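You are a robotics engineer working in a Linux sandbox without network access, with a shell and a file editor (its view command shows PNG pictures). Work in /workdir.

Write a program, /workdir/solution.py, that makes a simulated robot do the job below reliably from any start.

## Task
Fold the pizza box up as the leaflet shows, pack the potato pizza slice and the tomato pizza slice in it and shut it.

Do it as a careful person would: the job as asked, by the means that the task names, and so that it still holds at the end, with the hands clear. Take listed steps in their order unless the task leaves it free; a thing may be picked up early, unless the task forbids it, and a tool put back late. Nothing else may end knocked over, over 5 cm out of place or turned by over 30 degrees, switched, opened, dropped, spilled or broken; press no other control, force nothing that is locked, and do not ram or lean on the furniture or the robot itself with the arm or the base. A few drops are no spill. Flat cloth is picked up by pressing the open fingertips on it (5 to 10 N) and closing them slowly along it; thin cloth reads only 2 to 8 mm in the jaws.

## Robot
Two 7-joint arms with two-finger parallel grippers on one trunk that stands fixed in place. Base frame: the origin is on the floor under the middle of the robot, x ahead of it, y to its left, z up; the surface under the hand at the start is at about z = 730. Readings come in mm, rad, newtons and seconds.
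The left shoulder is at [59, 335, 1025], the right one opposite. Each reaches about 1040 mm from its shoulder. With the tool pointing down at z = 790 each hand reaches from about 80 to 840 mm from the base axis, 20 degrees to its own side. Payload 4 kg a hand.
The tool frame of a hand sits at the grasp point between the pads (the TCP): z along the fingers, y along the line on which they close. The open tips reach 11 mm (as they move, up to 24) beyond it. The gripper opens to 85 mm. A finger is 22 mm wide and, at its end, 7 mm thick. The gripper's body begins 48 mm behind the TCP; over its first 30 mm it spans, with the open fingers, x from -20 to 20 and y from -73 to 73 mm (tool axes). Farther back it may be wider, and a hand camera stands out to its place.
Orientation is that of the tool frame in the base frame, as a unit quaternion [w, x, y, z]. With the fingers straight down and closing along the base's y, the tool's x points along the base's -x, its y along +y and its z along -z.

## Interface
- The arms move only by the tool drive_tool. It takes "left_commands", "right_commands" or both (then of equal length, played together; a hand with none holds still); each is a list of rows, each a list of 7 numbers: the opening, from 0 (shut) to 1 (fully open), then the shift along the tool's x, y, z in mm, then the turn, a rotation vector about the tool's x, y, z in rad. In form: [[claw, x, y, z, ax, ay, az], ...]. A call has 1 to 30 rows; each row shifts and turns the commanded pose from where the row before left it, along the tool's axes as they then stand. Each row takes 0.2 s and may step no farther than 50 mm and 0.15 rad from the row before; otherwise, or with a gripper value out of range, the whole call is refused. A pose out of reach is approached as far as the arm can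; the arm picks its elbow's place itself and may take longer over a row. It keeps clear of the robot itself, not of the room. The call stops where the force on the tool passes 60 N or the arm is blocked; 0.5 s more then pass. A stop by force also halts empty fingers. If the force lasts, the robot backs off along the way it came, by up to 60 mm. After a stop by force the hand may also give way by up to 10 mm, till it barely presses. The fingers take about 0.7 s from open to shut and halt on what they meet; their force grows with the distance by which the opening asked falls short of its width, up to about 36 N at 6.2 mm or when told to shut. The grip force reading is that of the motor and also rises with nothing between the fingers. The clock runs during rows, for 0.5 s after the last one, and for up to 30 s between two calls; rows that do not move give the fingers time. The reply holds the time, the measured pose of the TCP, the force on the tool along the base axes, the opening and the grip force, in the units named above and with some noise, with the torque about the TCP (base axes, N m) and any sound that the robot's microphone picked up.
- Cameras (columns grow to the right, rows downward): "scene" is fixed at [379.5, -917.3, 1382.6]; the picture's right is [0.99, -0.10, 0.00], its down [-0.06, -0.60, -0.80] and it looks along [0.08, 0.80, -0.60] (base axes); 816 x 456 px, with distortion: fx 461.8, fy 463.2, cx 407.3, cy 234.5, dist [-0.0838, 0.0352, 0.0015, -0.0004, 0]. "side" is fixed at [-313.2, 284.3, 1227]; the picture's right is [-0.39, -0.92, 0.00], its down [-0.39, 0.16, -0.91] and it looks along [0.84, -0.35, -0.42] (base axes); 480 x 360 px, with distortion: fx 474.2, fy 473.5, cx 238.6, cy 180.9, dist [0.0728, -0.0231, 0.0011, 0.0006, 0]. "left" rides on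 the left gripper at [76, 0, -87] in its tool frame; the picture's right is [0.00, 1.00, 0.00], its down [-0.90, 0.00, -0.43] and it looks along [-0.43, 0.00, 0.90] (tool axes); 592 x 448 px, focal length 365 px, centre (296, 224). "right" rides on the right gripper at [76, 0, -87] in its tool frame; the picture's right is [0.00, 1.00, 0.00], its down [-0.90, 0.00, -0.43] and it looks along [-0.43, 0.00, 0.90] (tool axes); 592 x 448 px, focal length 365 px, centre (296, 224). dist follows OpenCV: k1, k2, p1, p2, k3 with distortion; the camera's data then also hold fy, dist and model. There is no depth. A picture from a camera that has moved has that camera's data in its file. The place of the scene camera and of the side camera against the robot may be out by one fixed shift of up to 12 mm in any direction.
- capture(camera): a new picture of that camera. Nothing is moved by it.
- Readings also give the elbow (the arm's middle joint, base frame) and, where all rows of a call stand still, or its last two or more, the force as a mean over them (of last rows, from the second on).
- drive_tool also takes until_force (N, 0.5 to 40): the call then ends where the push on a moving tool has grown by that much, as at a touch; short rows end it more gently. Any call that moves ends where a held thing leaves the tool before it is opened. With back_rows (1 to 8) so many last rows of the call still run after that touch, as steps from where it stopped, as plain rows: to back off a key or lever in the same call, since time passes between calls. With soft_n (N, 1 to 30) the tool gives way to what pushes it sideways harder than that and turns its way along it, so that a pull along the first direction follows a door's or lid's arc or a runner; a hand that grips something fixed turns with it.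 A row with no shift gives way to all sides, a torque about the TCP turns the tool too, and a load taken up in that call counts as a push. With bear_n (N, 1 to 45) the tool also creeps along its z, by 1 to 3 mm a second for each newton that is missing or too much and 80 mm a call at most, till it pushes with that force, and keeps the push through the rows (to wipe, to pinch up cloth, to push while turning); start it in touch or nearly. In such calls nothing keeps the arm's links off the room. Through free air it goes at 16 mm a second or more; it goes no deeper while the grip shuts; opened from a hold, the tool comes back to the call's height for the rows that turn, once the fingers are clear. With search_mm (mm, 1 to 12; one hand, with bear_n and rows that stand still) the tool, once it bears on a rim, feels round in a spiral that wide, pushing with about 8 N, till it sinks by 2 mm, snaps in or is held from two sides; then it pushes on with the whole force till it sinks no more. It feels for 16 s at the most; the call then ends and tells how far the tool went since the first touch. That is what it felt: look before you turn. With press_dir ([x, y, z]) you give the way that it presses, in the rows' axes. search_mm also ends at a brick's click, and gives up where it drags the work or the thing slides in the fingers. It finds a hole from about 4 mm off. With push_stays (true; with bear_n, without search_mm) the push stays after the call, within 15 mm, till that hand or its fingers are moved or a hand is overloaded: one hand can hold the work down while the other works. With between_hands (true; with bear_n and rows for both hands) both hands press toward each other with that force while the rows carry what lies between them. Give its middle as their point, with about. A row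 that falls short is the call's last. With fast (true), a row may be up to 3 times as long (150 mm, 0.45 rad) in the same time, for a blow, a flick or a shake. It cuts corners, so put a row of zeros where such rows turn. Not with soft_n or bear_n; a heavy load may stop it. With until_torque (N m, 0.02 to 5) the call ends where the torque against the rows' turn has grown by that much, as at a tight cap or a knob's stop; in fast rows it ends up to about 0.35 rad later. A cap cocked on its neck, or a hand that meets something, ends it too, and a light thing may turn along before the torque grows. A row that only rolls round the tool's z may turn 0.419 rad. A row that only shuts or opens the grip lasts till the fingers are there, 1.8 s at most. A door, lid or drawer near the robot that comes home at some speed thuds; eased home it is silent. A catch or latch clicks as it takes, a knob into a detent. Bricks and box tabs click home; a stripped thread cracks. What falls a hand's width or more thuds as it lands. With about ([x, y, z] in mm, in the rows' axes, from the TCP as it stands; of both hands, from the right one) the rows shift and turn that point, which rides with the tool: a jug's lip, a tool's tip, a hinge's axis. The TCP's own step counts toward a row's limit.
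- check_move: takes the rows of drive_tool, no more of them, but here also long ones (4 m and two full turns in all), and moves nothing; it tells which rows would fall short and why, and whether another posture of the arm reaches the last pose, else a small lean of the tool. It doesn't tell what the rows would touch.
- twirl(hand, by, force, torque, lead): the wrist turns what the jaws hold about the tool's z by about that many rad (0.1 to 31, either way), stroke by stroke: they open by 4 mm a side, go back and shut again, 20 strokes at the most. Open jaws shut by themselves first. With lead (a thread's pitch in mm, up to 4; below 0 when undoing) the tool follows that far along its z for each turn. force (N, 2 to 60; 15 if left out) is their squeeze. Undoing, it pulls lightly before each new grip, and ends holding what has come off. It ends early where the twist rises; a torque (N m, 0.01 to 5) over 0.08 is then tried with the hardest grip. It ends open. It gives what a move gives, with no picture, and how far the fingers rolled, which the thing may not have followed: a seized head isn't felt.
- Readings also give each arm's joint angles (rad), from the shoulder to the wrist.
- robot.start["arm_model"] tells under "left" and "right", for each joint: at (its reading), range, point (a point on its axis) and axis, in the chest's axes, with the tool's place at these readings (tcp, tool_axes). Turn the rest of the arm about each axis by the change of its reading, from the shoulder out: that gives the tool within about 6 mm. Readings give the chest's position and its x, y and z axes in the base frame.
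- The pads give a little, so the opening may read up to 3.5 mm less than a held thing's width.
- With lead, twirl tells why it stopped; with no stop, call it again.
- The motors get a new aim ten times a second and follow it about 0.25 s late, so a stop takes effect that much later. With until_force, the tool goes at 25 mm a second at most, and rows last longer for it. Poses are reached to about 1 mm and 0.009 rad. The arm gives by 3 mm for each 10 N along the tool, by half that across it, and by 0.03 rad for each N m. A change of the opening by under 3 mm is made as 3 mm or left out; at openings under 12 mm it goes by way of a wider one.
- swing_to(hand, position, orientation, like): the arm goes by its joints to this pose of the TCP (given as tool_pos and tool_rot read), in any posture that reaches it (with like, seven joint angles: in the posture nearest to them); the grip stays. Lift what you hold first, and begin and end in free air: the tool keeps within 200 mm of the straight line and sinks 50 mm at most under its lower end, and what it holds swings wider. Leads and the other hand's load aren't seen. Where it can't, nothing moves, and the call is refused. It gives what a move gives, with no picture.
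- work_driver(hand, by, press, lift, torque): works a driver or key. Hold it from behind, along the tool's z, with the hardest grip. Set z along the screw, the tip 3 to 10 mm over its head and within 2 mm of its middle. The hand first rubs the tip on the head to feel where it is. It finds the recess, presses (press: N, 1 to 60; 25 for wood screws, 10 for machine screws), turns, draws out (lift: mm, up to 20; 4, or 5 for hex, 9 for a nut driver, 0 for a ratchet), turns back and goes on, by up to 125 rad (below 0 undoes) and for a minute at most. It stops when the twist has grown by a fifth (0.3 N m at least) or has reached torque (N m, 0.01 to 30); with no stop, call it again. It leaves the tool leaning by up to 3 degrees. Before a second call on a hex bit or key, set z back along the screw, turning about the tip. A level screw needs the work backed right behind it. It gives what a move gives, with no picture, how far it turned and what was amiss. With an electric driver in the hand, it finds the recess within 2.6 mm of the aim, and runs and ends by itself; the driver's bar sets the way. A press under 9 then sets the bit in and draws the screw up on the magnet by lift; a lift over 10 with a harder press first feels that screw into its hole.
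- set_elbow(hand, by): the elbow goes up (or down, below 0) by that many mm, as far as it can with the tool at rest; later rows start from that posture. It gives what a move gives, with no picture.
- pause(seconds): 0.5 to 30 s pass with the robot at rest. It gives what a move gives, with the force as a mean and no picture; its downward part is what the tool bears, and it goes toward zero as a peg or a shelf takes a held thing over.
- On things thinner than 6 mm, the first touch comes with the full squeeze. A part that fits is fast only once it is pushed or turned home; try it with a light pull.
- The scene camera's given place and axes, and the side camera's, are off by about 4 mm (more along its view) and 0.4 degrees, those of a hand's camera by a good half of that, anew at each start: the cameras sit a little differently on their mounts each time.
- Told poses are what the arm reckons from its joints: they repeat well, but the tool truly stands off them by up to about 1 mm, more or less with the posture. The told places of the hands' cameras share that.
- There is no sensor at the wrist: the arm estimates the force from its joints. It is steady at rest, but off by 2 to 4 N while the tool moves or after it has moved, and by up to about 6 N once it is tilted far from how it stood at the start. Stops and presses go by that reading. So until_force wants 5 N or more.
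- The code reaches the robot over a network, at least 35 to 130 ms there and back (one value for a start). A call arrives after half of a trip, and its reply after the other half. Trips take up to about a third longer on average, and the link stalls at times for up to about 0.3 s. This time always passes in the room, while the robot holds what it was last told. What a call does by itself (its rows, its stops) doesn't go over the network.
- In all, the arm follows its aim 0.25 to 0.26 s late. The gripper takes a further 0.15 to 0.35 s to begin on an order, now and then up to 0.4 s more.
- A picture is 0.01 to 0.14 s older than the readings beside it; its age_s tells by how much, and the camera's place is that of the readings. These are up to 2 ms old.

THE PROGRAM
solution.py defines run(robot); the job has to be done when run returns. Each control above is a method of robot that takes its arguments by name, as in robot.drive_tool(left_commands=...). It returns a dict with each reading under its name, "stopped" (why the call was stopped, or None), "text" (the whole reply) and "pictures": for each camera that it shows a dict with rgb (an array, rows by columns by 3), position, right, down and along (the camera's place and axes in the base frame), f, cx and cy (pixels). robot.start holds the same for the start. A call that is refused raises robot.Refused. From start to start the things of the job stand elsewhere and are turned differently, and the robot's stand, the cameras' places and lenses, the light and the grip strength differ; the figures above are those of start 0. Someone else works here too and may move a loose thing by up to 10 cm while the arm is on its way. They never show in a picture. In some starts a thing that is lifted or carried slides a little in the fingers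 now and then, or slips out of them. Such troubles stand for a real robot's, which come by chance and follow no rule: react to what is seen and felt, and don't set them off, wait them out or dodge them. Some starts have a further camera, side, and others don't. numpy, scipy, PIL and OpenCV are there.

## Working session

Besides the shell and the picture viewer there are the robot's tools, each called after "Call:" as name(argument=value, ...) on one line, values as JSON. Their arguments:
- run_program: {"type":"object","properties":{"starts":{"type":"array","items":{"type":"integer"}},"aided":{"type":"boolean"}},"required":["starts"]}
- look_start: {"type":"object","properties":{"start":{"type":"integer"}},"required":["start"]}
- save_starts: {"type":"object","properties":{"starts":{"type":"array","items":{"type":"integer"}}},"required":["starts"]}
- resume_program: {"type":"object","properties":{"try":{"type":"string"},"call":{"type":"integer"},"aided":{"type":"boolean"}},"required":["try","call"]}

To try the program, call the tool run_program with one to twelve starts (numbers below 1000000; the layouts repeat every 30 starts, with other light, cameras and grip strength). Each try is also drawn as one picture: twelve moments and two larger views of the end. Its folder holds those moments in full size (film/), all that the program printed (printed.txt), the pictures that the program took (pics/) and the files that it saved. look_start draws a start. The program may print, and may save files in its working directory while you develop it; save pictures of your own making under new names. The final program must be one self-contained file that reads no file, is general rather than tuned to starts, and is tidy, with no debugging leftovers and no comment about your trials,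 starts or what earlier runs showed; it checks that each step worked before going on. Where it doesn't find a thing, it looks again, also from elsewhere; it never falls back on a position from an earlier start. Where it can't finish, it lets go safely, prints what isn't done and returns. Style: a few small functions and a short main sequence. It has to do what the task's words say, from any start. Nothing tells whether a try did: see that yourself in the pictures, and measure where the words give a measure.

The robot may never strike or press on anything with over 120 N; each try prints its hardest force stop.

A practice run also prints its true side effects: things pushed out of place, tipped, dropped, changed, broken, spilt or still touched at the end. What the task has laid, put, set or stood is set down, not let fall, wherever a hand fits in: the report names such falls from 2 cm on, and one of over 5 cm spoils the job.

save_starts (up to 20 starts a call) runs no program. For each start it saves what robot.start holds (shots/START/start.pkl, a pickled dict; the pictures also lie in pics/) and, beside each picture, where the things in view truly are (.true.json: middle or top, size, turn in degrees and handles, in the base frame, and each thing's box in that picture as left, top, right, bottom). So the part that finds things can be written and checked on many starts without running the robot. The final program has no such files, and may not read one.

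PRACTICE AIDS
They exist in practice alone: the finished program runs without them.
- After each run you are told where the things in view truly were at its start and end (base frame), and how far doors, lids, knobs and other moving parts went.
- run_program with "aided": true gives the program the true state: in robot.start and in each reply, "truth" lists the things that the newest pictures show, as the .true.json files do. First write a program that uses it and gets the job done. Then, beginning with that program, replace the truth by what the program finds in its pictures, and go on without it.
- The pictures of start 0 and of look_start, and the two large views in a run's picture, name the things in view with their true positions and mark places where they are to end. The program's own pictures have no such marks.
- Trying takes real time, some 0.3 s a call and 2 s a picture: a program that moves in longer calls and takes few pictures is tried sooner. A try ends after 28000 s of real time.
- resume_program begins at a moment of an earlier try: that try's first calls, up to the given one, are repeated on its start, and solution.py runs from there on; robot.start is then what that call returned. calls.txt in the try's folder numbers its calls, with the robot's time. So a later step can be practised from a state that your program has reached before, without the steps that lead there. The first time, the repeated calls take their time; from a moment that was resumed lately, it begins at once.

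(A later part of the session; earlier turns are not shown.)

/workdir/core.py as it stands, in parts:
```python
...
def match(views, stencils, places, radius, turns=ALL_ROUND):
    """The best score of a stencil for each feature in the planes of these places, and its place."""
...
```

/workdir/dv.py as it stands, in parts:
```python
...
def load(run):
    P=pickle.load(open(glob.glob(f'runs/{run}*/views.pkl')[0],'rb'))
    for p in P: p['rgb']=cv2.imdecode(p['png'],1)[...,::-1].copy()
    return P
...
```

View /workdir/runs/087_start129/film.png

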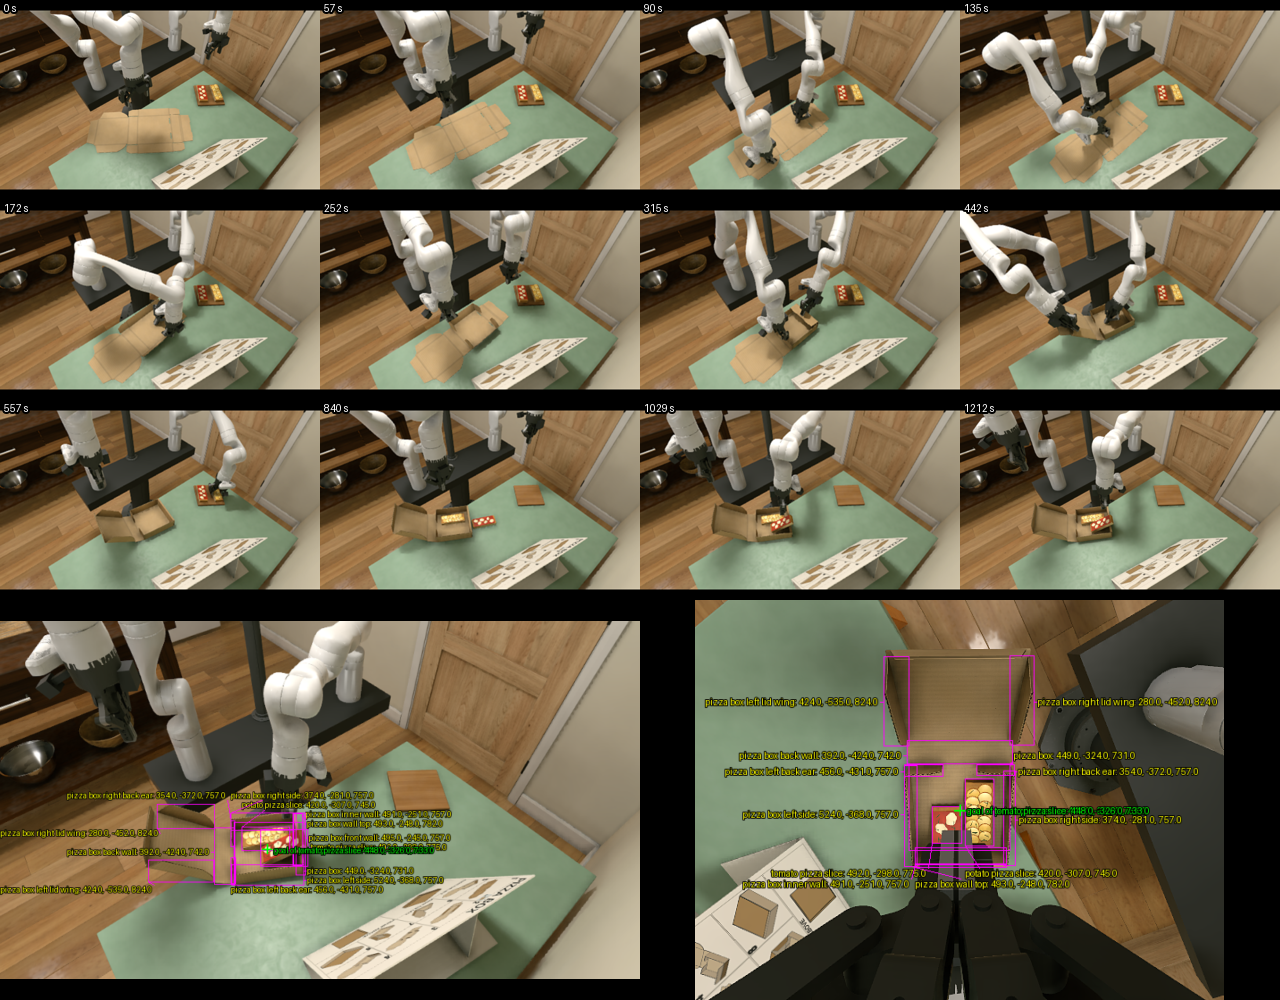

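```bash
cd /workdir && grep -E '== (inspect|survey|calib|watch)|DROP' runs/087_start129/log.txt | sed -E 's/ ::.*//' | cut -c1-120 | sed -n '1,40p'; echo; sed -n '/pic 97 call 353/,/call 376/p' runs/087_start101/log.txt | sed -E 's/ ::.*//' | cut -c1-140 | head -50; cat src/c_motion.py
```

```text
== survey call 15 pic 8 real 33 at 537,-249,144 mis 0.005 err -0,-1,-0
== inspect call 41 pic 20 real 168 at 526,-251,170 mis 0.003 err -1,-1,-0
== inspect call 49 pic 22 real 190 at 524,-250,180 mis 0.002 err -1,-1,0
== inspect call 57 pic 24 real 212 at 523,-249,185 mis 0.003 err -1,-1,0
== calibrate call 66 pic 30 real 235 at 523,-249,185 mis 0.003 err -1,-1,0
== inspect call 81 pic 32 real 304 at 521,-256,185 mis 0.002 err -1,-1,-0
== inspect call 98 pic 34 real 395 at 529,-246,184 mis 0.002 err -1,-0,-0
== inspect call 111 pic 36 real 476 at 529,-249,184 mis 0.002 err -1,0,0
== inspect call 123 pic 38 real 549 at 530,-249,184 mis 0.002 err -1,-1,0
== inspect call 142 pic 40 real 629 at 530,-251,184 mis 0.003 err -1,-1,0
== inspect call 172 pic 42 real 774 at 535,-251,185 mis 0.003 err -1,-2,-1
== inspect call 180 pic 44 real 796 at 492,-229,176 mis 0.004 err -1,-1,0
== inspect call 188 pic 46 real 815 at 483,-222,172 mis 0.006 err 0,-1,0
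== inspect call 206 pic 48 real 910 at 485,-225,171 mis 0.004 err -0,-2,1
== inspect call 219 pic 50 real 1002 at 485,-225,171 mis 0.005 err -0,-2,-0
== inspect call 232 pic 52 real 1082 at 485,-226,170 mis 0.005 err 0,-2,1
== inspect call 244 pic 54 real 1142 at 486,-229,170 mis 0.005 err -0,-2,-0
#### DROP 0.17 at 560,125,820
== inspect call 266 pic 62 real 1207 at 485,-229,170 mis 0.005 err -0,-2,-0
#### DROP 57 at 467,-172,819
== inspect call 287 pic 70 real 1321 at 486,-229,170 mis 0.005 err -0,-2,-0
== watch same
== inspect call 313 pic 80 real 1555 at 486,-229,170 mis 0.005 err -0,-2,-0
#### DROP 0.37 at 526,-9,819
== inspect call 338 pic 90 real 1641 at 486,-228,170 mis 0.005 err -0,-1,-0
== inspect call 347 pic 95 real 1755 at 485,-229,170 mis 0.005 err -1,-2,-0
#### DROP 46 at 536,-195,820
== inspect call 387 pic 113 real 1992 at 448,-326,150 mis 0.050 err 0,-2,0
== watch same
== inspect call 418 pic 123 real 2120 at 448,-326,150 mis 0.007 err 0,-2,-0
== watch same
== inspect call 466 pic 133 real 2311 at 448,-326,150 mis 0.006 err 0,-2,0
== watch same
== inspect call 514 pic 143 real 2465 at 448,-326,150 mis 0.009 err 1,-2,0
== inspect call 556 pic 152 real 2580 at 448,-326,150 mis 0.006 err 0,-2,-0
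== watch same
== inspect call 603 pic 162 real 2736 at 448,-326,150 mis 0.008 err 0,-2,-0

== find pic 97 call 353 0.40 tom at 482,-136,90,89,-0,-0 err 2,-1,35,-1 TILT 26
== find pic 97 call 353 0.88 tom at 484,-140,48,89,-25,5 err 1,-0,-6,-1 TILT 26
   (tilted, 29s)
== find pic 97 call 353 0.88 tom at 484,-142,46,89,-25,-0 err 3,1,-8,-1 TILT 26
   (tilted, 28s)
[810] pick:3 L(-54,-17,70) w67.9 | 0,-0,0
== find pic 98 call 355 0.93 tom at 484,-140,46,89,-25,-0 err 1,1,-7,-1 TILT 26
[813] pick:9 L(-54,-39,29) w67.9 | 0,-0,0
[814] pick:11 L(-54,-39,29) w57.1 g0.2 | 4,-0,1
[816] pick:11 L(-54,-39,30) w49.3 g2.8 | 9,-1,0
[818] pick:13 L(-53,-31,70) w48.7 g2.1 | 9,-3,-1 tilt12 s-=89 back=25 lid=13
== hold True 0.15 g2.1 slid 0 rel -3,1,-2 t37
[819] bring:9 L(-36,3,69) w48.7 g1.5 | 27,31,-1 tilt12
== watch None
[822] bring:9 L(-35,3,71) w48.7 g1.8 | 28,32,0 tilt13
== watch None
[824] bring:9 L(-35,2,71) w48.7 g1.6 | 27,30,-1 tilt13
== watch None
== hold True 0.14 g1.6 slid 0 rel -2,2,-3 t38
[826] bring:9 L(-53,-30,70) w48.7 g1.9 | 10,-3,-1 tilt13
[828] bring:9 L(-56,-27,55) w48.7 g2.0 | 8,9,-1 tilt5
== hold True 0.70 g2.0 slid 14 rel -3,1,-6 t31
[829] bring:9 L(-54,-32,43) w48.7 g2.1 | 11,9,0
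[833] let_go:2 L(-55,-24,129) w56.8 g0.2 | 10,9,-1
[834] go_to_vie:10 L(1,-110,201) R(-0,200,369) | 10,9,-1
== inspect call 376 pic 107 real 2061 at 420,-179,179 mis 0.005 err 1,-0,-0


# ---------------------------------------------------------------- motion

GIVE = 0.5  # mm that an arm yields for each newton


def rows_between(start, end, step):
    """The rows of a straight move between two waypoints (TCP, tool axes, opening)."""
    (position, axes, _), (target, target_axes, width) = start, end
    spin = Rotation.from_matrix(axes.T @ target_axes).as_rotvec()
    count = int(max(np.linalg.norm(target - position) / step, np.linalg.norm(spin) / 0.14)) + 1
    shift, spin = (target - position) / count @ axes, spin / count
    return [[float(value) for value in
             (width / 85, *Rotation.from_rotvec(-i * spin).apply(shift), *spin)]
            for i in range(count)]


class Hands:
    """Both arms, with the waypoints that they were last sent to and their cameras' mounts."""

    def __init__(self, robot):
        self.robot, self.reading = robot, dict(robot.start)
        self.mount = {hand: np.zeros(8) for hand in END}
        self.aim = {hand: (*self.pose(hand), min(85.0, self.width(hand))) for hand in END}
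        self.pressing, self.heard = set(), ""

    def pose(self, hand):
        w, x, y, z = self.reading[hand + "_tool_rot"]
        return (vec(*self.reading[hand + "_tool_pos"]) + vec(*self.mount[hand][6:], 0),
                Rotation.from_quat([x, y, z, w]).as_matrix())

    def width(self, hand):
        return self.reading[hand + "_grip_width"]

    def grip(self, hand):
        return self.reading[hand + "_gripper_force"]

    def force(self, hand):
        return vec(*self.reading[hand + "_contact_force"])

    def lag(self, hand):
        """How far the hand is held back from where it was sent."""
        return self.pose(hand)[0] - self.aim[hand][0]

    def check_arrived(self, hand, what):
        if np.linalg.norm(self.lag(hand)) > 16:
            raise Blocked(what)

    def note(self, reply):
        self.reading.update(reply)
        self.heard += "".join(re.findall("heard.*", reply["text"]))

    def sync(self, hand, loaded=False):
        """Take the hand's aim from its measured pose."""
        position, axes = self.pose(hand)
        if loaded and np.linalg.norm(self.force(hand)) > 7:
            position = position - GIVE * self.force(hand)
        self.aim[hand] = (position, axes, self.aim[hand][2])

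    def play(self, rows):
        """Play both hands' rows together; the number of the row at which they ended early, or 0."""
        self.pressing -= set(rows)
        count = max(map(len, rows.values()))
        rows = {hand: own + [own[-1][:1] + [0.0] * 6] * (count - len(own))
                for hand, own in rows.items()}
        for first in range(0, count, 30):
            self.note(self.robot.drive_tool(
                **{hand + "_commands": own[first:first + 30] for hand, own in rows.items()}))
            if self.reading["stopped"] or "out of reach" in self.reading["text"]:
                row = re.search(r"row (\d+)", self.reading["text"])
                return first + (int(row.group(1)) if row else 1)
        return 0

    def move(self, paths, step=40.0, carrying=False):
        """Lead the hands through their waypoints; one that is out of reach is left out."""
        for _ in range(8):
            rows, ends = {hand: [] for hand in paths}, {hand: [] for hand in paths}
            for hand, path in paths.items():
                for waypoint in path:
                    rows[hand] += rows_between(self.aim[hand], waypoint, step)
                    ends[hand].append(len(rows[hand]))
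                    self.aim[hand] = waypoint
            row = self.play(rows)
            if not row:
                return
            held = {hand: [self.aim[hand]] for hand in END if hand not in self.pressing}
            for hand in held:
                self.sync(hand, loaded=True)
            reason, text = self.reading["stopped"], self.reading["text"]
            if reason and (carrying or "left the tool" not in reason):
                raise Blocked(reason)
            for hand, path in paths.items():
                held[hand] = [point for point, end in zip(path, ends[hand]) if end >= row] or path[-1:]
                if hand + " hand out of reach" in text:
                    held[hand] = held[hand][1:] or [self.aim[hand]]
            paths = held
        raise Blocked("the hands do not get through")

    def travel(self, paths, step=40.0):
        """A move that ends in free air."""
        self.move(paths, step)
        for hand in paths:
            self.sync(hand)

    def press(self, hand, force, slant):
        """Bear down with the shut fingers, and go on doing so until this hand is moved."""
        direction = (slant - Z) / np.linalg.norm(slant - Z) @ self.aim[hand][1]
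        self.note(self.robot.drive_tool(**{hand + "_commands": [[0.0] * 7] * 7}, bear_n=force,
                                        push_stays=True, press_dir=direction.tolist()))
        self.sync(hand, loaded=True)
        if "limit" in (self.reading["stopped"] or ""):
            raise Blocked(self.reading["stopped"])
        self.pressing.add(hand)

    def wait(self, seconds):
        self.note(self.robot.pause(seconds=seconds))

    def look(self, hand):
        picture = self.robot.capture(camera=hand)["pictures"][hand]
        return View(picture, self.mount[hand], self.width(hand))
```

```bash
cd /workdir && cat src/c2_look.py; cat dv.py
```

```text
# ---------------------------------------------------------------- looking and making room

POSTURE = {L: [-0.1, 0.3, -0.6, 1.45, 0.2, 1.45, 2.6], R: [-0.55, 0.4, -1.1, 1.5, 0.35, 1.45, 2.6]}
SHOULDER = {L: vec(59, 335, 1025), R: vec(59, -335, 1025)}


def sweeps(hands):
    """Sets of views of the whole table from high up, each set from other places."""
    table = Box(470, -90, 180)
    for spread in (260, 200, 310):
        views = []
        hands.travel({hand: [(vec(*position[:2], max(position[2], 1060)), axes, 0)]
                      for hand, (position, axes, _) in hands.aim.items()})
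        for hand in END:
            position = table.at((0, END[hand] * spread, 326), upright(0))[0]
            with suppress(hands.robot.Refused):
                hands.note(hands.robot.swing_to(hand=hand, position=position.tolist(),
                                                orientation=[0, 0, 1, 0], like=POSTURE[hand]))
            hands.sync(hand)
        for azimuth in (0, 90, 180, 270):
            hands.travel({hand: [table.at((0, END[hand] * spread, 326), upright(-END[hand] * azimuth))]
                          for hand in END})
            views += [hands.look(hand) for hand in END]
        yield views


def fit_mounts(hands, box, views):
    """Fit the box's place together with how the cameras sit on their mounts."""
    box = fit_box(box, views, {"x": 10, "y": 10, "yaw": 5}, calibrate=True)
    for hand in END:
        hands.sync(hand)
    return box


def survey(hands):
    """Search the table for the flat blank; the box and the views that show it."""
    for views in sweeps(hands):
        box = find_box(Box(0, 0, 0), views, range(0, 360, 4))
        if misfit(box, views) < 0.15:
            return fit_mounts(hands, box, views), views
    raise Trouble("the box is nowhere to be seen")


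def go_to_view(hands, box):
    """Take both hands up over the box's two ends, their wrists unwound."""
    lid_up = box["back"] + box["lid"] > 15
    paths = {}
    for hand, tip in (L, (0, -110, 200)), (R, (0, 200, 370) if lid_up else (0, 130, 200)):
        position, axes, width = hands.aim[hand]
        wound = wrap(END[hand] * (box["yaw"] - azimuth_of(axes)) - 135) + 135
        paths[hand] = [(position + up * Z, axes, width) for up in (15, 25, 60) if position[2] < TABLE + 60]
        paths[hand] += [box.at(tip, upright(-END[hand] * angle))
                        for angle in (90, 180, 270) if angle == 270 or wound < angle - 30]
    hands.travel(paths)


def inspect(hands, box, guesses=({},)):
    """Look at the box and fit its place and folds; search the table if it is not there."""
    wide_views = sweeps(hands)
    for limit in 0.06, 0.1, 0.15, 0.2:
        go_to_view(hands, box.changed(guesses[0]))
        views = [hands.look(hand) for hand in END]
        seen = best_fit(box, views, guesses)
        if misfit(seen, views) < limit:
            return seen
        views = next(wide_views, views)
        seen = min((best_fit(find_box(box.changed(guess), views), views, [guess]) for guess in guesses),
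                   key=partial(misfit, views=views))
        if misfit(seen, views) < 0.3:
            box = box.moved(*seen.place())
    raise Trouble("the box does not look as it should")


def calibrate(hands, box):
    """Fit the cameras' mounts to views of the flat blank from three sides."""
    views = []
    for quarter in (2, 1, 0):
        hands.travel({hand: [box.at((0, y, 190), upright(90 * END[hand] * (1 + part)))
                             for part in ((1, 2) if quarter == 2 else (quarter,))]
                      for hand, y in ((L, -140), (R, 170))})
        views += [hands.look(hand) for hand in END]
    return fit_mounts(hands, box, views)


# For each stage: the wrists' outermost places, and the room (x, y, radius) that the hands need.
TRAY_STAGE = ([(L, (50, -25, 340)), (L, (-80, -120, 340)), (L, (0, -110, 530)),
               (R, (70, 183, 345)), (R, (80, 120, 340)), (R, (-213, -30, 336))],
              [(0, -215, 55), (147, -25, 22), (-147, 25, 30), (-125, 126, 30), (-125, -126, 30)])
LID_STAGE = ([(L, (-37, -58, 330)), (L, (0, -110, 530)), (R, (237, 390, 390)),
              (R, (-265, 425, 420)), (R, (0, 590, 300))],
             [(0, -100, 40), (0, 370, 25), (-124, 250, 40)])


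def placed_points(places, points):
    """Box points for many places (x, y, yaw) of the box at once, as base-frame (x, y)."""
    cosine, sine = cs(places[:, 2:])
    x, y = np.array(points, float).T[:2]
    return np.dstack([places[:, :1] + cosine * x - sine * y, places[:, 1:2] + sine * x + cosine * y])


def plan_place(box, free, stage):
    """The best place for this stage that the box can be slid to in a straight line."""
    wrists, rooms = stage
    passable = free.copy()
    passable[:np.argmax(free.sum(axis=1) > 120) + 2] = 1  # the box may overhang the near edge
    rim = edge_points(box.moved(0, 0, 0))[0][::3]

    def clearance(places, points, cells=free):
        room = cv2.distanceTransform(cells, cv2.DIST_L2, 5) * CELL
        return sample(room, map_cells(placed_points(places, points)))

    now = box.place()
    places = np.vstack([now, np.mgrid[360:521:10, -340:-19:10, 150:211:5].reshape(3, -1).T])
    places[:, 2] = now[2] + wrap(places[:, 2] - now[2])
    cost = np.maximum(0, 18 - clearance(places, rim).min(axis=1)) ** 2 * 4
    cost += np.sum(np.maximum(0, np.array(rooms)[:, 2] - clearance(places, rooms)) ** 2, axis=1) * 4
    for hand, wrist in wrists:
        flat = np.linalg.norm(placed_points(places, [wrist])[:, 0] - SHOULDER[hand][:2], axis=1)
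        reach = np.hypot(flat, TABLE + wrist[2] - SHOULDER[hand][2])
        cost += np.maximum(0, np.maximum(280 - reach, reach - 690)) ** 2
    cost += 1.5 * wrap(places[:, 2] - 176) ** 2
    cost[1:] += 150 + 0.5 * np.linalg.norm((places[1:] - now) * (1, 1, 4), axis=1)
    least = min(clearance(places[:1], rim, passable).min(), 10) - 2
    return next(place for place in places[np.argsort(cost)]
                if clearance(np.linspace(now, place, 12), rim, passable).min() >= least)


def slide(hands, box, place):
    """Press on floor and lid and slide the box over the table."""
    def fingers(box, up):
        return {L: box.at((0, -35, up + 3), leant(L, 20)), R: box.at((-45, 215, up), leant(R))}

    def paths(stages):
        return {hand: [fingers(*stage)[hand] for stage in stages] for hand in END}

    target = box.moved(*place)
    hands.travel(paths([(box, 110), (box, 7)]))
    hands.move(paths([(box, -2.5)]), 4)
    count = int(np.linalg.norm((place - box.place()) * (1, 1, 4)) / 10) + 2
    hands.move(paths([(box.moved(*on), -2.5) for on in np.linspace(box.place(), place, count)]), 15)
    hands.move({hand: [(position - hands.lag(hand) * (1, 1, 0), axes, width)]
                for hand, (position, axes, width) in hands.aim.items()}, 5)
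    hands.travel(paths([(target, 2), (target, 8), (target, 90)]))
    return target


def make_room(hands, box, free, stage):
    """Slide the box to where this stage is best done; it lags behind the fingers, so repeat."""
    place = plan_place(box, free, stage)
    for leeway in 7, 7, 12, 18, 24:
        goal = vec(*place[:2], box["yaw"] + wrap(place[2] - box["yaw"]))
        if np.all(np.abs(goal - box.place()) < leeway * vec(1, 1, 0.5)):
            break
        try:
            box = slide(hands, box, goal)
        except Blocked:
            back_off(hands)
        box = inspect(hands, box)
    return box
import pickle,glob,sys
from core import *
np.set_printoptions(suppress=True,precision=1,linewidth=200)
SH={'left side':('side',-1),'right side':('side',1),'left front ear':('ear',-1,-1),'right front ear':('ear',1,-1),'left back ear':('ear',-1,1),'right back ear':('ear',1,1),'front wall':'front','wall top':'top','inner wall':'inner','back wall':'back','lid':'lid','left lid wing':('wing',-1),'right lid wing':('wing',1),'lid flap':'flap'}
def load(run):
    P=pickle.load(open(glob.glob(f'runs/{run}*/views.pkl')[0],'rb'))
    for p in P: p['rgb']=cv2.imdecode(p['png'],1)[...,::-1].copy()
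    return P
def view(p,mount=None): return View(p,p['mount'].copy() if mount is None else mount,p['width'])
def tbox(p):
    T=p['truth']; t=T['pizza box']; return Box(*t['centre'][:2],t['yaw']%360).changed({v:T['pizza box '+k]['now'] for k,v in SH.items() if 'pizza box '+k in T})
def draw(p,box=None,reach=3,v=None):
    v=v or view(p); im=p['rgb'][...,::-1].copy()
    if box is not None:
        for o in box.outlines().values(): cv2.polylines(im,[np.round(v.project(o)*8).astype(np.int32)],True,(255,0,0),1,cv2.LINE_AA,3)
        for q in v.find_edges(box,reach)[2]: cv2.circle(im,tuple(np.round(q).astype(int).tolist()),2,(0,0,255),-1)
    return im
def sheet(ims,cols,scale=1,name='v/m.png'):
    h=max(i.shape[0] for i in ims); w=max(i.shape[1] for i in ims); W=np.zeros((h*((len(ims)+cols-1)//cols),w*cols,3),np.uint8)
    for k,i in enumerate(ims): W[k//cols*h:k//cols*h+i.shape[0],k%cols*w:k%cols*w+i.shape[1]]=i if i.ndim==3 else i[...,None]
    cv2.imwrite(name,cv2.resize(W,None,fx=scale,fy=scale,interpolation=cv2.INTER_AREA))
if __name__=='__main__':
    P=load(sys.argv[1]); ims=[]
    for a in sys.argv[3:]:
        p=P[int(a)]; im=draw(p,tbox(p) if 'pizza box' in p['truth'] else None); cv2.putText(im,a,(4,20),0,.7,(0,255,255),2); ims.append(im)
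    c=int(sys.argv[2]); sheet(ims,c,min(1,1500/592/c))
```

```bash
cd /workdir && grep -H '== watch [0-9]' runs/*/log.txt | sed 's/runs.//; s/.log.txt//' | head -40; echo; python3 - <<'E'
import glob,re,numpy as np
for f in sorted(glob.glob('runs/*/log.txt')):
    if f<'runs/060': continue
    prev=None; last=''; slide=False
    for l in open(f):
        m=re.match(r'== (inspect|calibrate|survey) call (\d+).* at (-?\d+),(-?\d+),(-?\d+)',l)
        if l.startswith('['):
            n=l.split()[1].split(':')[0]
            if n!='go_to_vie' and n!='sweeps': last=n
            if n=='slide': slide=True
        if m:
            p=np.array([int(m[3]),int(m[4]),int(m[5])])
            if prev is not None and not slide and np.linalg.norm(p[:2]-prev[:2])>30: print(f[5:-8],m[2],last,prev,p)
            prev=p; slide=False
E
```

```text
087_start101:== watch 390,-307,180
087_start101:== watch 397,-193,178
087_start101:== watch 379,-361,176

087_start129 387 let_go [ 485 -229  170] [ 448 -326  150]
```

```bash
cd /workdir && cat src/d_steps.py
```

```text
# ---------------------------------------------------------------- folding

def anchor(hands, box, hand, y, lean=30, force=26, slant=(0, 0, 0)):
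    """Hold the floor down with one hand's shut fingers, leant away from the other hand.

    A slant to the press sets the arm against the push that is to come.
    """
    def at(up):
        return box.at((0, y, up), leant(hand, lean))

    hands.travel({hand: [at(90), at(13)]})
    hands.move({hand: [at(2)]}, 5)
    hands.press(hand, force, box.frame()[1] @ slant)


def edge_finger(box, hinge, outward, azimuth):
    """Waypoints for the side of the shut fingers, by its distance out from a hinge and its height."""
    axes = upright(azimuth)
    return lambda out, up: box.at(vec(*hinge, 0) + out * outward + up * Z, axes, 0, -11 * outward @ axes)


def pry(hands, hand, finger, length, force, angles):
    """Press the fingers on a flat panel's edge with this force and lift the edge by friction."""
    outward = finger(1, 0)[0] - finger(0, 0)[0]
    idle = hands.force(hand)
    preload = 0.6 * force
    hands.move({hand: [finger(length + 8, -1.5)] * 3 + [finger(length - preload, -1.5)]}, 4.5)
    hands.move({hand: [finger(length - preload, 2.5)]}, 2.5)
    preload += np.clip(GIVE * (force - (hands.force(hand) - idle) @ outward), -2, 0.25 * force)
    hands.move({hand: [finger(*((length - preload * min(1, 1.5 - angle / 60)) * cs(angle) + (0, 1)))
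                       for angle in angles]}, 12)


def lift_wall(hands, hand, finger, length):
    """Give a short flat panel a first bend, so that its edge stays off the table."""
    hands.travel({hand: [finger(length + 10, 80), finger(length + 10, 4)]})
    pry(hands, hand, finger, length, {L: 22, R: 17}[hand], (3, 3, *range(6, 43, 3), 47, 52, 57))
    hands.travel({hand: [finger(length - 4, 28), finger(length + 14, 22)]}, 15)


def push_over(hands, hand, finger, length, top):
    """Push a bent panel over with a finger; it springs back to a good half of top."""
    def arc(angles, radius, drop):
        return [finger(*(radius * cs(angle) - (0, drop))) for angle in angles]

    hands.travel({hand: [finger(length + 14, 22)]})
    hands.move({hand: [finger(length + 12, 1), finger(length + 1, 1)]
                + arc((16, 24, 32, 42, 55), length - 5, 5)
                + arc((70, 85, 100, 115, 130, 142) + (top,) * 4, length - 10, 2)}, 15)
    hands.travel({hand: arc((130, 100, 75), length - 6, 0)
                  + [finger(30, 45), finger(30, 100)]}, 25)


def raise_side(hands, box, sx):
    """Pry a side up in line with the anchoring hand, then push it over beside that hand."""
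    hand = L if sx > 0 else R
    azimuths = (180,) if hand == L else (180, 270, 0)
    in_line, beside = (edge_finger(box, (sx * 86.5, y * END[hand]), sx * X, azimuths[-1])
                       for y in (-25, 25))
    anchor(hands, box, OTHER[hand], -25 * END[hand], 35, 35, (0.4 * sx, -0.5 * END[hand], 0))
    hands.travel({hand: [box.at((sx * 140, 25 * END[hand], 150), upright(azimuth))
                         for azimuth in azimuths]})
    if box["side", sx] < 9:
        lift_wall(hands, hand, in_line, 50)
    push_over(hands, hand, beside, 50, 148)


def fold_ears(hands, box, hand):
    """Sweep ears round with a finger, then squeeze each against its side to set the crease."""
    sy = END[hand]
    anchor(hands, box, OTHER[hand], -30 * sy)
    for sx in (sx for sx in (1, -1) if box["ear", sx, sy] < 55):
        def at(out, along, width=0, up=23):
            return box.at((sx * (86.5 + out), sy * (88.3 + along), up),
                          upright(90 * sy, 10 * sy, -sx * max(out, 0) / 4), width)

        hands.travel({hand: [at(40, 38, 0, 85), at(40, 38)]})
        hands.move({hand: [at(10, 40), at(-8, 38), at(-22, 30), at(-20, 24, 25), at(-10, 18, 50),
                           at(-7, 12, 60), at(-7, -28, 60), at(-7, -28, 60)]
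                    + [at(-7, -28, 16)] * 10}, 12)
        hands.travel({hand: [at(-7, -28, 60)] * 4 + [at(-7, -5, 60, 35), at(-7, 10, 60, 80)]}, 20)


def crease_inner_wall(hands, box):
    """Bend the inner wall up, which gives the fingers a hold on the front wall."""
    def on_top(up, along=0):
        return box.at((0, -146 + along, up), leant(R, 42), 0, (11, 0, 0))

    finger = edge_finger(box, (0, -148), -Y, 270)
    hands.travel({L: [finger(90, 170)]})
    if box["inner"] < 9:
        hands.travel({R: [on_top(110, 40), on_top(70), on_top(8)]})
        hands.move({R: [on_top(-1)]}, 4.5)
        hands.press(R, 36, box.frame()[1] @ (0, -0.2, 0))
        lift_wall(hands, L, finger, 47.8)
        hands.travel({R: [on_top(20, 10), on_top(90, 40)]})
    anchor(hands, box, R, 35)
    push_over(hands, L, finger, 47.8, 153)


def front_finger(box, point, width, lean):
    """The left hand's outer fingertip at a point given outward and up from the front crease."""
    return box.at((0, -91.5 - point[0], point[1]), upright(0, -lean), width, (0, width / 2, 0))


def behind_front(angle, radius=43):
    return vec(0, CARD / 2) + radius * cs(angle) + CARD / 2 * cs(angle - 90)


def raise_front_wall(hands, box):
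    """Wedge a finger under the front wall and bring the wall upright between the open jaws."""
    def at(point, width, lean):
        return front_finger(box, point, width, lean)

    hands.travel({L: [box.at((0, -170, 170), upright(azimuth)) for azimuth in (180, 90)]
                  + [at((95, 110), 60, 10), at((95, 35), 60, 35)]})
    anchor(hands, box, R, 35)
    if box["front"] < 15:
        hands.travel({L: [at((80, 20), 60, 40), at((66, 6), 60, 40)]}, 25)
        hands.move({L: [at(54 * cs(6), 60, 40)]}, 5)
        hands.move({L: [at(54 * cs(angle), 61, 40) for angle in (12, 18, 25, 32, 40, 50, 60, 68)]
                    + [at(56 * cs(angle), 65, 40) for angle in (50, 35)]}, 15)
    hands.move({L: [at((68, 25), 70, 40), at((56, 12), 70, 40)]
                + [at(behind_front(angle), width, lean) for angle, width, lean in (
                    (20, 70, 42), (32, 70, 46), (45, 68, 50), (55, 66, 52), (68, 65, 53),
                    (82, 65, 53), (84, 42, 53), (84, 42, 53), (84, 42, 53), (84, 42, 53))]}, 15)


def roll_inner_wall(hands, box):
    """Roll the inner wall down over the ears, while the right hand holds the sides upright."""
    def jaws(front, outer_radius, inner, inner_radius):
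        outer = behind_front(front + 4, outer_radius)
        gap = outer - (behind_front(inner, inner_radius) + 56.5 * cs(front))
        return front_finger(box, outer, np.hypot(*gap), np.degrees(np.arctan2(-gap[1], gap[0])))

    def on_ears(width, up):
        return box.at((0, 90, up), leant(R), width)

    hands.move({L: [jaws(80, 43, 160, 37)] + [jaws(80, 43, 176, 37)] * 3}, 15)
    hands.move({R: [box.at((0, 36, 12), leant(R, 30))]}, 4)
    hands.travel({R: [box.at((0, 45, 70), leant(R, 20))] + [on_ears(85, 80)] * 3 + [on_ears(85, 68)]})
    hands.move({R: [on_ears(*stage) for stage in (
        (85, 60), (82, 56), (76, 52), (70, 48), (66, 44), (66, 38), (66, 32))]})
    hands.move({L: [jaws(80, 43, angle, 37) for angle in (180, 180, 192, 192)]
                + [jaws(82, 40, 202, 36)] * 2 + [jaws(82, 37, 214, 35)] * 2
                + [front_finger(box, point, width, 0) for point, width in (
                    ((5, 32), 26), ((4, 28), 20), ((2, 24), 12), ((2, 24), 12))]}, 15)
    hands.check_arrived(L, "the inner wall is caught")


def seat_tabs(hands, box):
    """Squeeze the double wall together and press on its top until the tabs click home."""
    def astride(inward, up, width, lean=15):
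        return box.at((0, -91.5 + inward, up), upright(0, 0, lean), width)

    def on_top(up, along=-87):
        return box.at((-50, along, up), upright(90, 10, -30))

    hands.heard = ""
    hands.move({L: [astride(6, 30, 20, 0)] * 3 + [astride(8, 22, 20, 5), astride(8, 14, 20)]}, 5)
    hands.move({L: [astride(4, 14, 0)] * 7 + [astride(4, 14, 18)] * 4 + [astride(4, 9, 18)] * 2
                + [astride(3.5, 9, 0)] * 7})
    hands.travel({R: [box.at((0, 90, 80), leant(R), 66), on_top(90, 20), on_top(85), on_top(68)]}, 25)
    for up, width in ((54, 0), (46, 0), (39, 0), (39, 8), *((37, 0), (37, 8)) * 3,
                      (52, 0), (52, 9), (44, 9), (36, 9), *((36, 0), (36, 7)) * 2):
        if "click" not in hands.heard:
            hands.move({L: [astride(3.5, 9, width)] * 6, R: [on_top(up)]}, 2)
    hands.move({L: [astride(3.5, 9, 70)] * 6})
    hands.travel({R: [on_top(90), box.at((-20, 60, 150), leant(R, 10))]}, 20)
    hands.travel({L: [astride(3.5, 100, 70, 5)]})


def on_lid(back, lid, along, off=0.0):
    """A point along the lid from its crease and off its inner face, as (y, z) of the box."""
    return (vec(91.5, CARD / 2) + 50.5 * cs(back) + along * cs(back + lid)
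            + off * cs(back + lid + 90))


def raise_back_wall(hands, box):
    """Pry the lid up, take it by its flap and swing the back wall up against the ears."""
    def under(point, width):
        return box.at((0, 142 + point[0], point[1]), upright(180, 50), width, (0, width / 2, 0))

    def swung(angle, width=0, radius=238):
        return box.at((0, *(vec(91.5, CARD / 2) + radius * cs(angle))),
                      upright(180, np.clip(84 - angle, -16, 45)), width, (0, width / 2, 0))

    finger = edge_finger(box, (0, 142), Y, 90)
    hands.travel({R: [finger(225, 200)]})
    anchor(hands, box, L, 25, 33)
    if box["back"] + box["lid"] < 7:
        hands.travel({R: [finger(225, 4)]})
        pry(hands, R, finger, 215, 7.5, (0.5, 1, 2, 4, *range(7, 46, 3)))
        hands.travel({R: [finger(*(213 * cs(35))), finger(*(222 * cs(25))), finger(240, 90)]}, 25)
    hands.travel({R: [box.at((0, 380, 130), upright(135, 25), 85), under((250, 60), 85),
                      under((225, 10), 85)]}, 25)
    hands.move({R: [under((195, 10), 85)] + [under(193 * cs(angle), 85) for angle in (10, 18, 26, 32)]
                + [under(193 * cs(32), width) for width in (70, 56, 42, 28, 14) + (0,) * 6]}, 25)
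    if hands.width(R) > 1:
        hands.move({R: [swung(angle) for angle in (30, *range(40, 101, 10), 106) + (110,) * 12]}, 20)
        hands.move({R: [swung(100), swung(98, 40), swung(95, 80)]
                    + [swung(angle, 80) for angle in (95, 85, 75, 65, 55)]}, 30)
    hands.travel({R: [swung(55, 80, 310)]}, 30)


def fold_wing(hands, box, sx):
    """Pinch a wing from the lid's free end, twist it far over and let the crease settle."""
    along, normal = (vec(0, *cs(box["back"] + box["lid"] + angle)) for angle in (0, 90))
    crease = vec(sx * 82, *on_lid(box["back"], box["lid"], 134))
    start = box["wing", sx]

    def at(angle, width, away=0):
        radial = cs(angle) @ [sx * X, normal]
        wrist = cs(22) @ [along, radial]
        return box.at(crease + 31 * radial + away * wrist, pointing(-wrist, radial), width)

    hands.travel({R: [box.at((0, 250, 330), upright(azimuth), 70) for azimuth in (180, 270)]
                  + [at(75, 70, 90), at(max(start, 30), 70, 48), at(start, 70, 38)]})
    anchor(hands, box, L, 40, 33, 24)
    hands.move({R: [at(start, 70)] + [at(start, 0)] * 7}, 25)
    hands.move({R: [at(angle, 0) for angle in np.linspace(start, 148, 21)]})
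    hands.wait(10)
    hands.move({R: [at(angle, 0) for angle in np.linspace(148, 88, 9)] + [at(88, 30)] * 4})
    hands.travel({R: [at(88, 30, 110)]})


def fold_flap(hands, box):
    """Pinch the flap and twist it over, the lid giving way so that the wrist stays in reach."""
    def at(angle, width, radius=14, give=0.0):
        back, lid = box["back"] - 18 * give, box["lid"] - 6 * give
        point = on_lid(back, lid, 173) + radius * cs(back + lid + angle)
        return box.at((0, *point), upright(180, 90 - back - lid - angle), width)

    start = box["flap"]
    hands.travel({R: [box.at((0, 260, 330), upright(135), 70), at(start, 70, 80)]})
    anchor(hands, box, L, 0, 33, 18)
    hands.move({R: [at(start, 70)] + [at(start, 0)] * 7}, 25)
    hands.move({R: [at(start + (110 - start) * part, 0, give=part) for part in np.linspace(0, 1, 13)]
                + [at(110, 0, give=1)] * 10})
    hands.move({R: [at(angle, 0, give=0.3) for angle in (95, 80, 60)] + [at(60, 40, give=0.3)] * 4})
    hands.travel({R: [at(60, 40, 100, 0.3)]})


def pusher(box, point, lean, width=0):
    """The right hand's front fingertip at a point (y, z) of the box."""
    return box.at((0, *point), upright(180, lean), width, (0, -max(width / 2, 6.5), 0))


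def straddle(box, lid):
    """The right hand with one finger on the lid and the other behind the back wall."""
    point = on_lid(90, lid, 60, -CARD / 2)
    gap = vec(93.5, 29) - point
    return pusher(box, point, np.degrees(np.arctan2(-gap[1], gap[0])), np.hypot(*gap))


def rake(box, *point):
    """The inner edge of the left hand's parted fingertips at a point (y, z) of the box."""
    return box.at((0, *point), leant(L, 25), 40, (-11, 0, 0))


def lower_lid(hands, box):
    """Push the lid forward with the right hand while the left keeps the box from sliding."""
    push = partial(pusher, box)
    start = box["back"], box["lid"], 160
    hands.travel({L: [rake(box, -105, 110), rake(box, -105, 42)],
                  R: [box.at((0, 310, 300), upright(135)), push((320, 190), 25),
                      push(on_lid(*start, -30), 35)]})
    hands.move({L: [rake(box, -93.5, 42)], R: [push(on_lid(*start, -8), 35)]}, 15)
    stages = (45, 20, 160), (60, 24, 150), (75, 28, 130), (85, 35, 100), (88, 48, 75), (90, 60, 60)
    hands.move({R: [push(on_lid(*stage, -CARD / 2), 35) for stage in stages]}, 10)
    hands.check_arrived(R, "the lid is caught")
    point = on_lid(*stages[-1], -CARD / 2)
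    hands.move({R: [push(point, 25, width) for width in (0, 20, 40, 60, 80)]
                + [push(point, 35, 80), push(point, 44, 80), straddle(box, 60)]})
    hands.move({R: [straddle(box, 66)]}, 5)


def tuck_flap(hands, box):
    """The left hand steers the flap in behind the front wall as the right brings the lid down."""
    def lid_angle():
        (position, axes), width = hands.pose(R), hands.width(R)
        origin, frame = box.frame()
        _, y, z = (position + axes @ (0, -width / 2, tip_reach(width)) - origin) @ frame
        return np.degrees(np.arctan2(91.5 - y, z - 53.1))

    def on_flap(lid, flap):
        heading = 90 + lid + flap
        return rake(box, *(on_lid(90, lid, 173) + 24 * cs(heading) + CARD / 2 * cs(heading - 90)))

    hands.travel({L: [rake(box, -128, 45), rake(box, -128, 145)]})
    hands.move({L: [on_flap(lid_angle(), flap) for flap in np.linspace(box["flap"] - 15, 108, 6)]}, 8)
    for aim in range(69, 97, 3):
        if lid_angle() < 82:
            hands.move({L: [on_flap(min(lid_angle() + 3, 79), 108)], R: [straddle(box, aim)]}, 15)
    hands.travel({L: [rake(box, -125, 64), rake(box, -125, 115)]}, 15)


def shut_lid(hands, box):
    """Bring the lid down with its flap inside, unless it is so already, and press it home."""
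    if box["lid"] < 68:
        lower_lid(hands, box)
        tuck_flap(hands, box)
    hands.travel({L: [rake(box, -55, 125), rake(box, -55, 80)]})
    hands.move({L: [rake(box, -55, 55)]}, 3)
    if box["lid"] < 68:
        hands.travel({R: [pusher(box, (32, 75), 25, 80), pusher(box, (50, 150), 25, 80)]}, 15)
    hands.travel({L: [rake(box, -55, 66), rake(box, -55, 130)]}, 12)
```

```bash
cd /workdir && cat src/a_base.py
```

```text
"""Fold the pizza box, pack both slices and shut it.

Lengths are in mm and angles in degrees. The box frame lies on the table under the
middle of the box's floor: y points from the front wall to the lid, z points up.
"""
import re
from contextlib import suppress
from functools import partial
from itertools import chain, product

import cv2
import numpy as np
from scipy.spatial.transform import Rotation

TABLE = 730.0
L, R = "left", "right"
END = {L: -1, R: 1}  # the end of the box, as a sign of its y, at which each hand works
OTHER = {L: R, R: L}
X, Y, Z = np.eye(3)


class Trouble(Exception):
    """A step did not work and could not be put right."""


class Blocked(Trouble):
    """A move was stopped on its way."""


# ---------------------------------------------------------------- geometry

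def vec(*values):
    return np.array(values, float)


def cs(angle):
    return vec(np.cos(np.radians(angle)), np.sin(np.radians(angle)))


def turn(axis, angle):
    return Rotation.from_rotvec(np.radians(angle) * np.asarray(axis, float)).as_matrix()


def wrap(angle, period=360.0):
    return (angle + period / 2) % period - period / 2


def pointing(z, x):
    """Tool axes with the fingers along z and the camera's side toward x."""
    z = z / np.linalg.norm(z)
    y = np.cross(z, x)
    y /= np.linalg.norm(y)
    return np.column_stack([np.cross(y, z), y, z])


def upright(azimuth, to_y=0.0, to_x=0.0):
    """Fingers down with the camera toward azimuth, then the wrist leant toward +y and +x."""
    return turn(Y, to_x) @ turn(X, -to_y) @ pointing(-Z, vec(*cs(azimuth), 0))


def azimuth_of(axes):
    """The azimuth of tool axes, once they are set upright by the shortest turn."""
    return np.degrees(np.arctan2(axes[1, 0] + axes[0, 1], axes[0, 0] - axes[1, 1]))


def leant(hand, angle=0.0):
    """Fingers down, with camera and wrist toward the hand's own end of the box."""
    return upright(90 * END[hand], END[hand] * angle)


def tip_reach(width):
    """How far the fingertips stand beyond the TCP at this opening."""
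    return np.sqrt(57.5 ** 2 - (width / 2 - 5.7) ** 2) - 33.7


# ---------------------------------------------------------------- the box's model

CARD = 2.6


def both_halves(half):
    return half + [(-x, y) for x, y in reversed(half)]


def blank_panels():
    """name: (parent, a point of the crease, outward direction, outline), all in the flat blank."""
    panels = {
        "floor": (None, (0, 0), (1, 0), both_halves([(86.5, -91.5), (86.5, 91.5)])),
        "front": ("floor", (0, -91.5), (0, -1), both_halves([(88.5, -91.5), (88.5, -141.5)])),
        "top": ("front", (0, -141.5), (0, -1), both_halves([(88.5, -141.5), (88.5, -148)])),
        "inner": ("top", (0, -148), (0, -1), both_halves(
            [(84, -148), (80.7, -195.8), (64, -195.8), (62, -198.8), (33, -198.8), (31, -195.8)])),
        "back": ("floor", (0, 91.5), (0, 1), both_halves([(88.5, 91.5), (88.5, 142)])),
        "lid": ("back", (0, 142), (0, 1), both_halves([(83, 142), (83, 315)])),
        "flap": ("lid", (0, 315), (0, 1), both_halves([(77.7, 315), (65.6, 357)])),
    }
    for sx in (1, -1):
        def mirrored(outline, sy=1):
            return [(sx * x, sy * y) for x, y in outline]
        panels["side", sx] = ("floor", (sx * 86.5, 0), (sx, 0), mirrored(
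            [(86.5, -88.3), (136.5, -88.3), (136.5, 88.3), (86.5, 88.3)]))
        panels["wing", sx] = ("lid", (sx * 82, 0), (sx, 0), mirrored(
            [(82, 147), (96, 152.5), (111, 170), (124, 194), (124, 292), (82, 309)]))
        for sy in (1, -1):
            panels["ear", sx, sy] = (("side", sx), (0, sy * 88.3), (0, sy), mirrored(
                [(89.7, 88.3), (134.7, 88.3), (134.7, 126), (124.5, 147), (89.7, 147)], sy))
    return panels


PANELS = blank_panels()


class Box:
    """Where the box lies and how far each of its creases is folded."""

    def __init__(self, x, y, yaw):
        self.state = {"x": x, "y": y, "yaw": yaw, **dict.fromkeys(PANELS, 0.0)}

    def __getitem__(self, key):
        return self.state[key]

    def changed(self, changes):
        other = Box(0, 0, 0)
        other.state = {**self.state, **changes}
        return other

    def moved(self, x, y, yaw):
        return self.changed({"x": x, "y": y, "yaw": yaw})

    def place(self):
        return vec(self["x"], self["y"], self["yaw"])

    def frame(self):
        return vec(self["x"], self["y"], TABLE), turn(Z, self["yaw"])

    def at(self, tip, axes, width=0.0, offset=(0, 0, 0)):
        """The waypoint that puts the fingertips, shifted by offset (tool axes), at a box point."""
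        origin, frame = self.frame()
        axes = frame @ axes
        return origin + frame @ vec(*tip) - axes @ (vec(*offset) + tip_reach(width) * Z), axes, width

    def placements(self):
        """For each panel the (shift, rotation) that takes its flat points into the base frame."""
        origin, axes = self.frame()
        placed = {None: (origin + CARD / 2 * Z, axes)}
        for name, (parent, point, outward, _) in PANELS.items():
            shift, axes = placed[parent]
            folded = axes @ turn(np.cross(vec(*outward, 0), Z), self[name])
            placed[name] = (shift + (axes - folded) @ vec(*point, 0), folded)
        return placed

    def outlines(self):
        placed = self.placements()
        return {name: placed[name][0] + np.array(panel[3]) @ placed[name][1][:, :2].T
                for name, panel in PANELS.items()}
```

```bash
cd /workdir && python3 - <<'E'
import glob,re,pickle,numpy as np
for f in sorted(glob.glob('runs/*/views.pkl')):
    if f<'runs/050': continue
    try: P=pickle.load(open(f,'rb'))
    except Exception as e: continue
    out=[]; n=0
    for a,b in zip(P,P[1:]):
        for k in ('potato pizza slice','tomato pizza slice','pizza box'):
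            if k in a['truth'] and k in b['truth']:
                p,q=np.array(a['truth'][k]['centre']),np.array(b['truth'][k]['centre'])
                d=np.linalg.norm(p[:2]-q[:2])
                if k!='pizza box' and d>15 and abs(p[2]-q[2])<3 and q[2]<765: out.append(f"{k[:3]} {d:.0f}@{b['clock']:.0f}:{b['by']}")
                if k=='pizza box' and d>30 and b['clock']>230: out.append(f"box {d:.0f}@{b['clock']:.0f}:{b['by']}")
    packed=any(p['by']=='holding' for p in P)
    if packed: print(f[5:-10],*out)
E
```

```text
065_start65
065_start71
065_start75
065_start76 tom 30@125:holding
065_start79
066_start62
066_start65
066_start71 box 130@343:inspect
066_start75
066_start76
066_start77 box 112@339:inspect
066_start79
066_start80 box 69@328:inspect
066_start82 box 38@302:inspect
069_start66 box 34@309:inspect
069_start69 box 59@417:inspect
069_start77 box 111@308:inspect
069_start78
069_start81 box 76@312:inspect
069_start83
069_start84 box 61@346:inspect
069_start85
069_start86
069_start87 box 45@318:inspect
069_start88 box 124@334:inspect
069_start89
076_start100
076_start101
076_start102
076_start103
076_start104
076_start105
076_start106
076_start107
076_start108
076_start109
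076_start110
076_start111
082_start121
082_start124 box 47@325:inspect
082_start126 box 33@307:inspect
082_start62
082_start86
084_start126
085_start126
086_start126
087_start101 box 129@327:inspect box 39@819:watch pot 38@878:watch box 38@878:watch pot 40@938:watch box 40@938:watch box 34@945:holding pot 45@997:watch box 44@997:watch box 34@1005:holding pot 37@1056:watch box 37@1056:watch box 150@1062:watch box 176@1068:holding
087_start110 box 72@321:inspect
087_start113
087_start121
087_start129 box 48@367:inspect tom 54@754:pick tom 37@757:inspect pot 91@807:holding box 104@807:holding
087_start134 box 53@327:inspect
087_start135 box 31@303:inspect
087_start137 box 107@355:inspect
```

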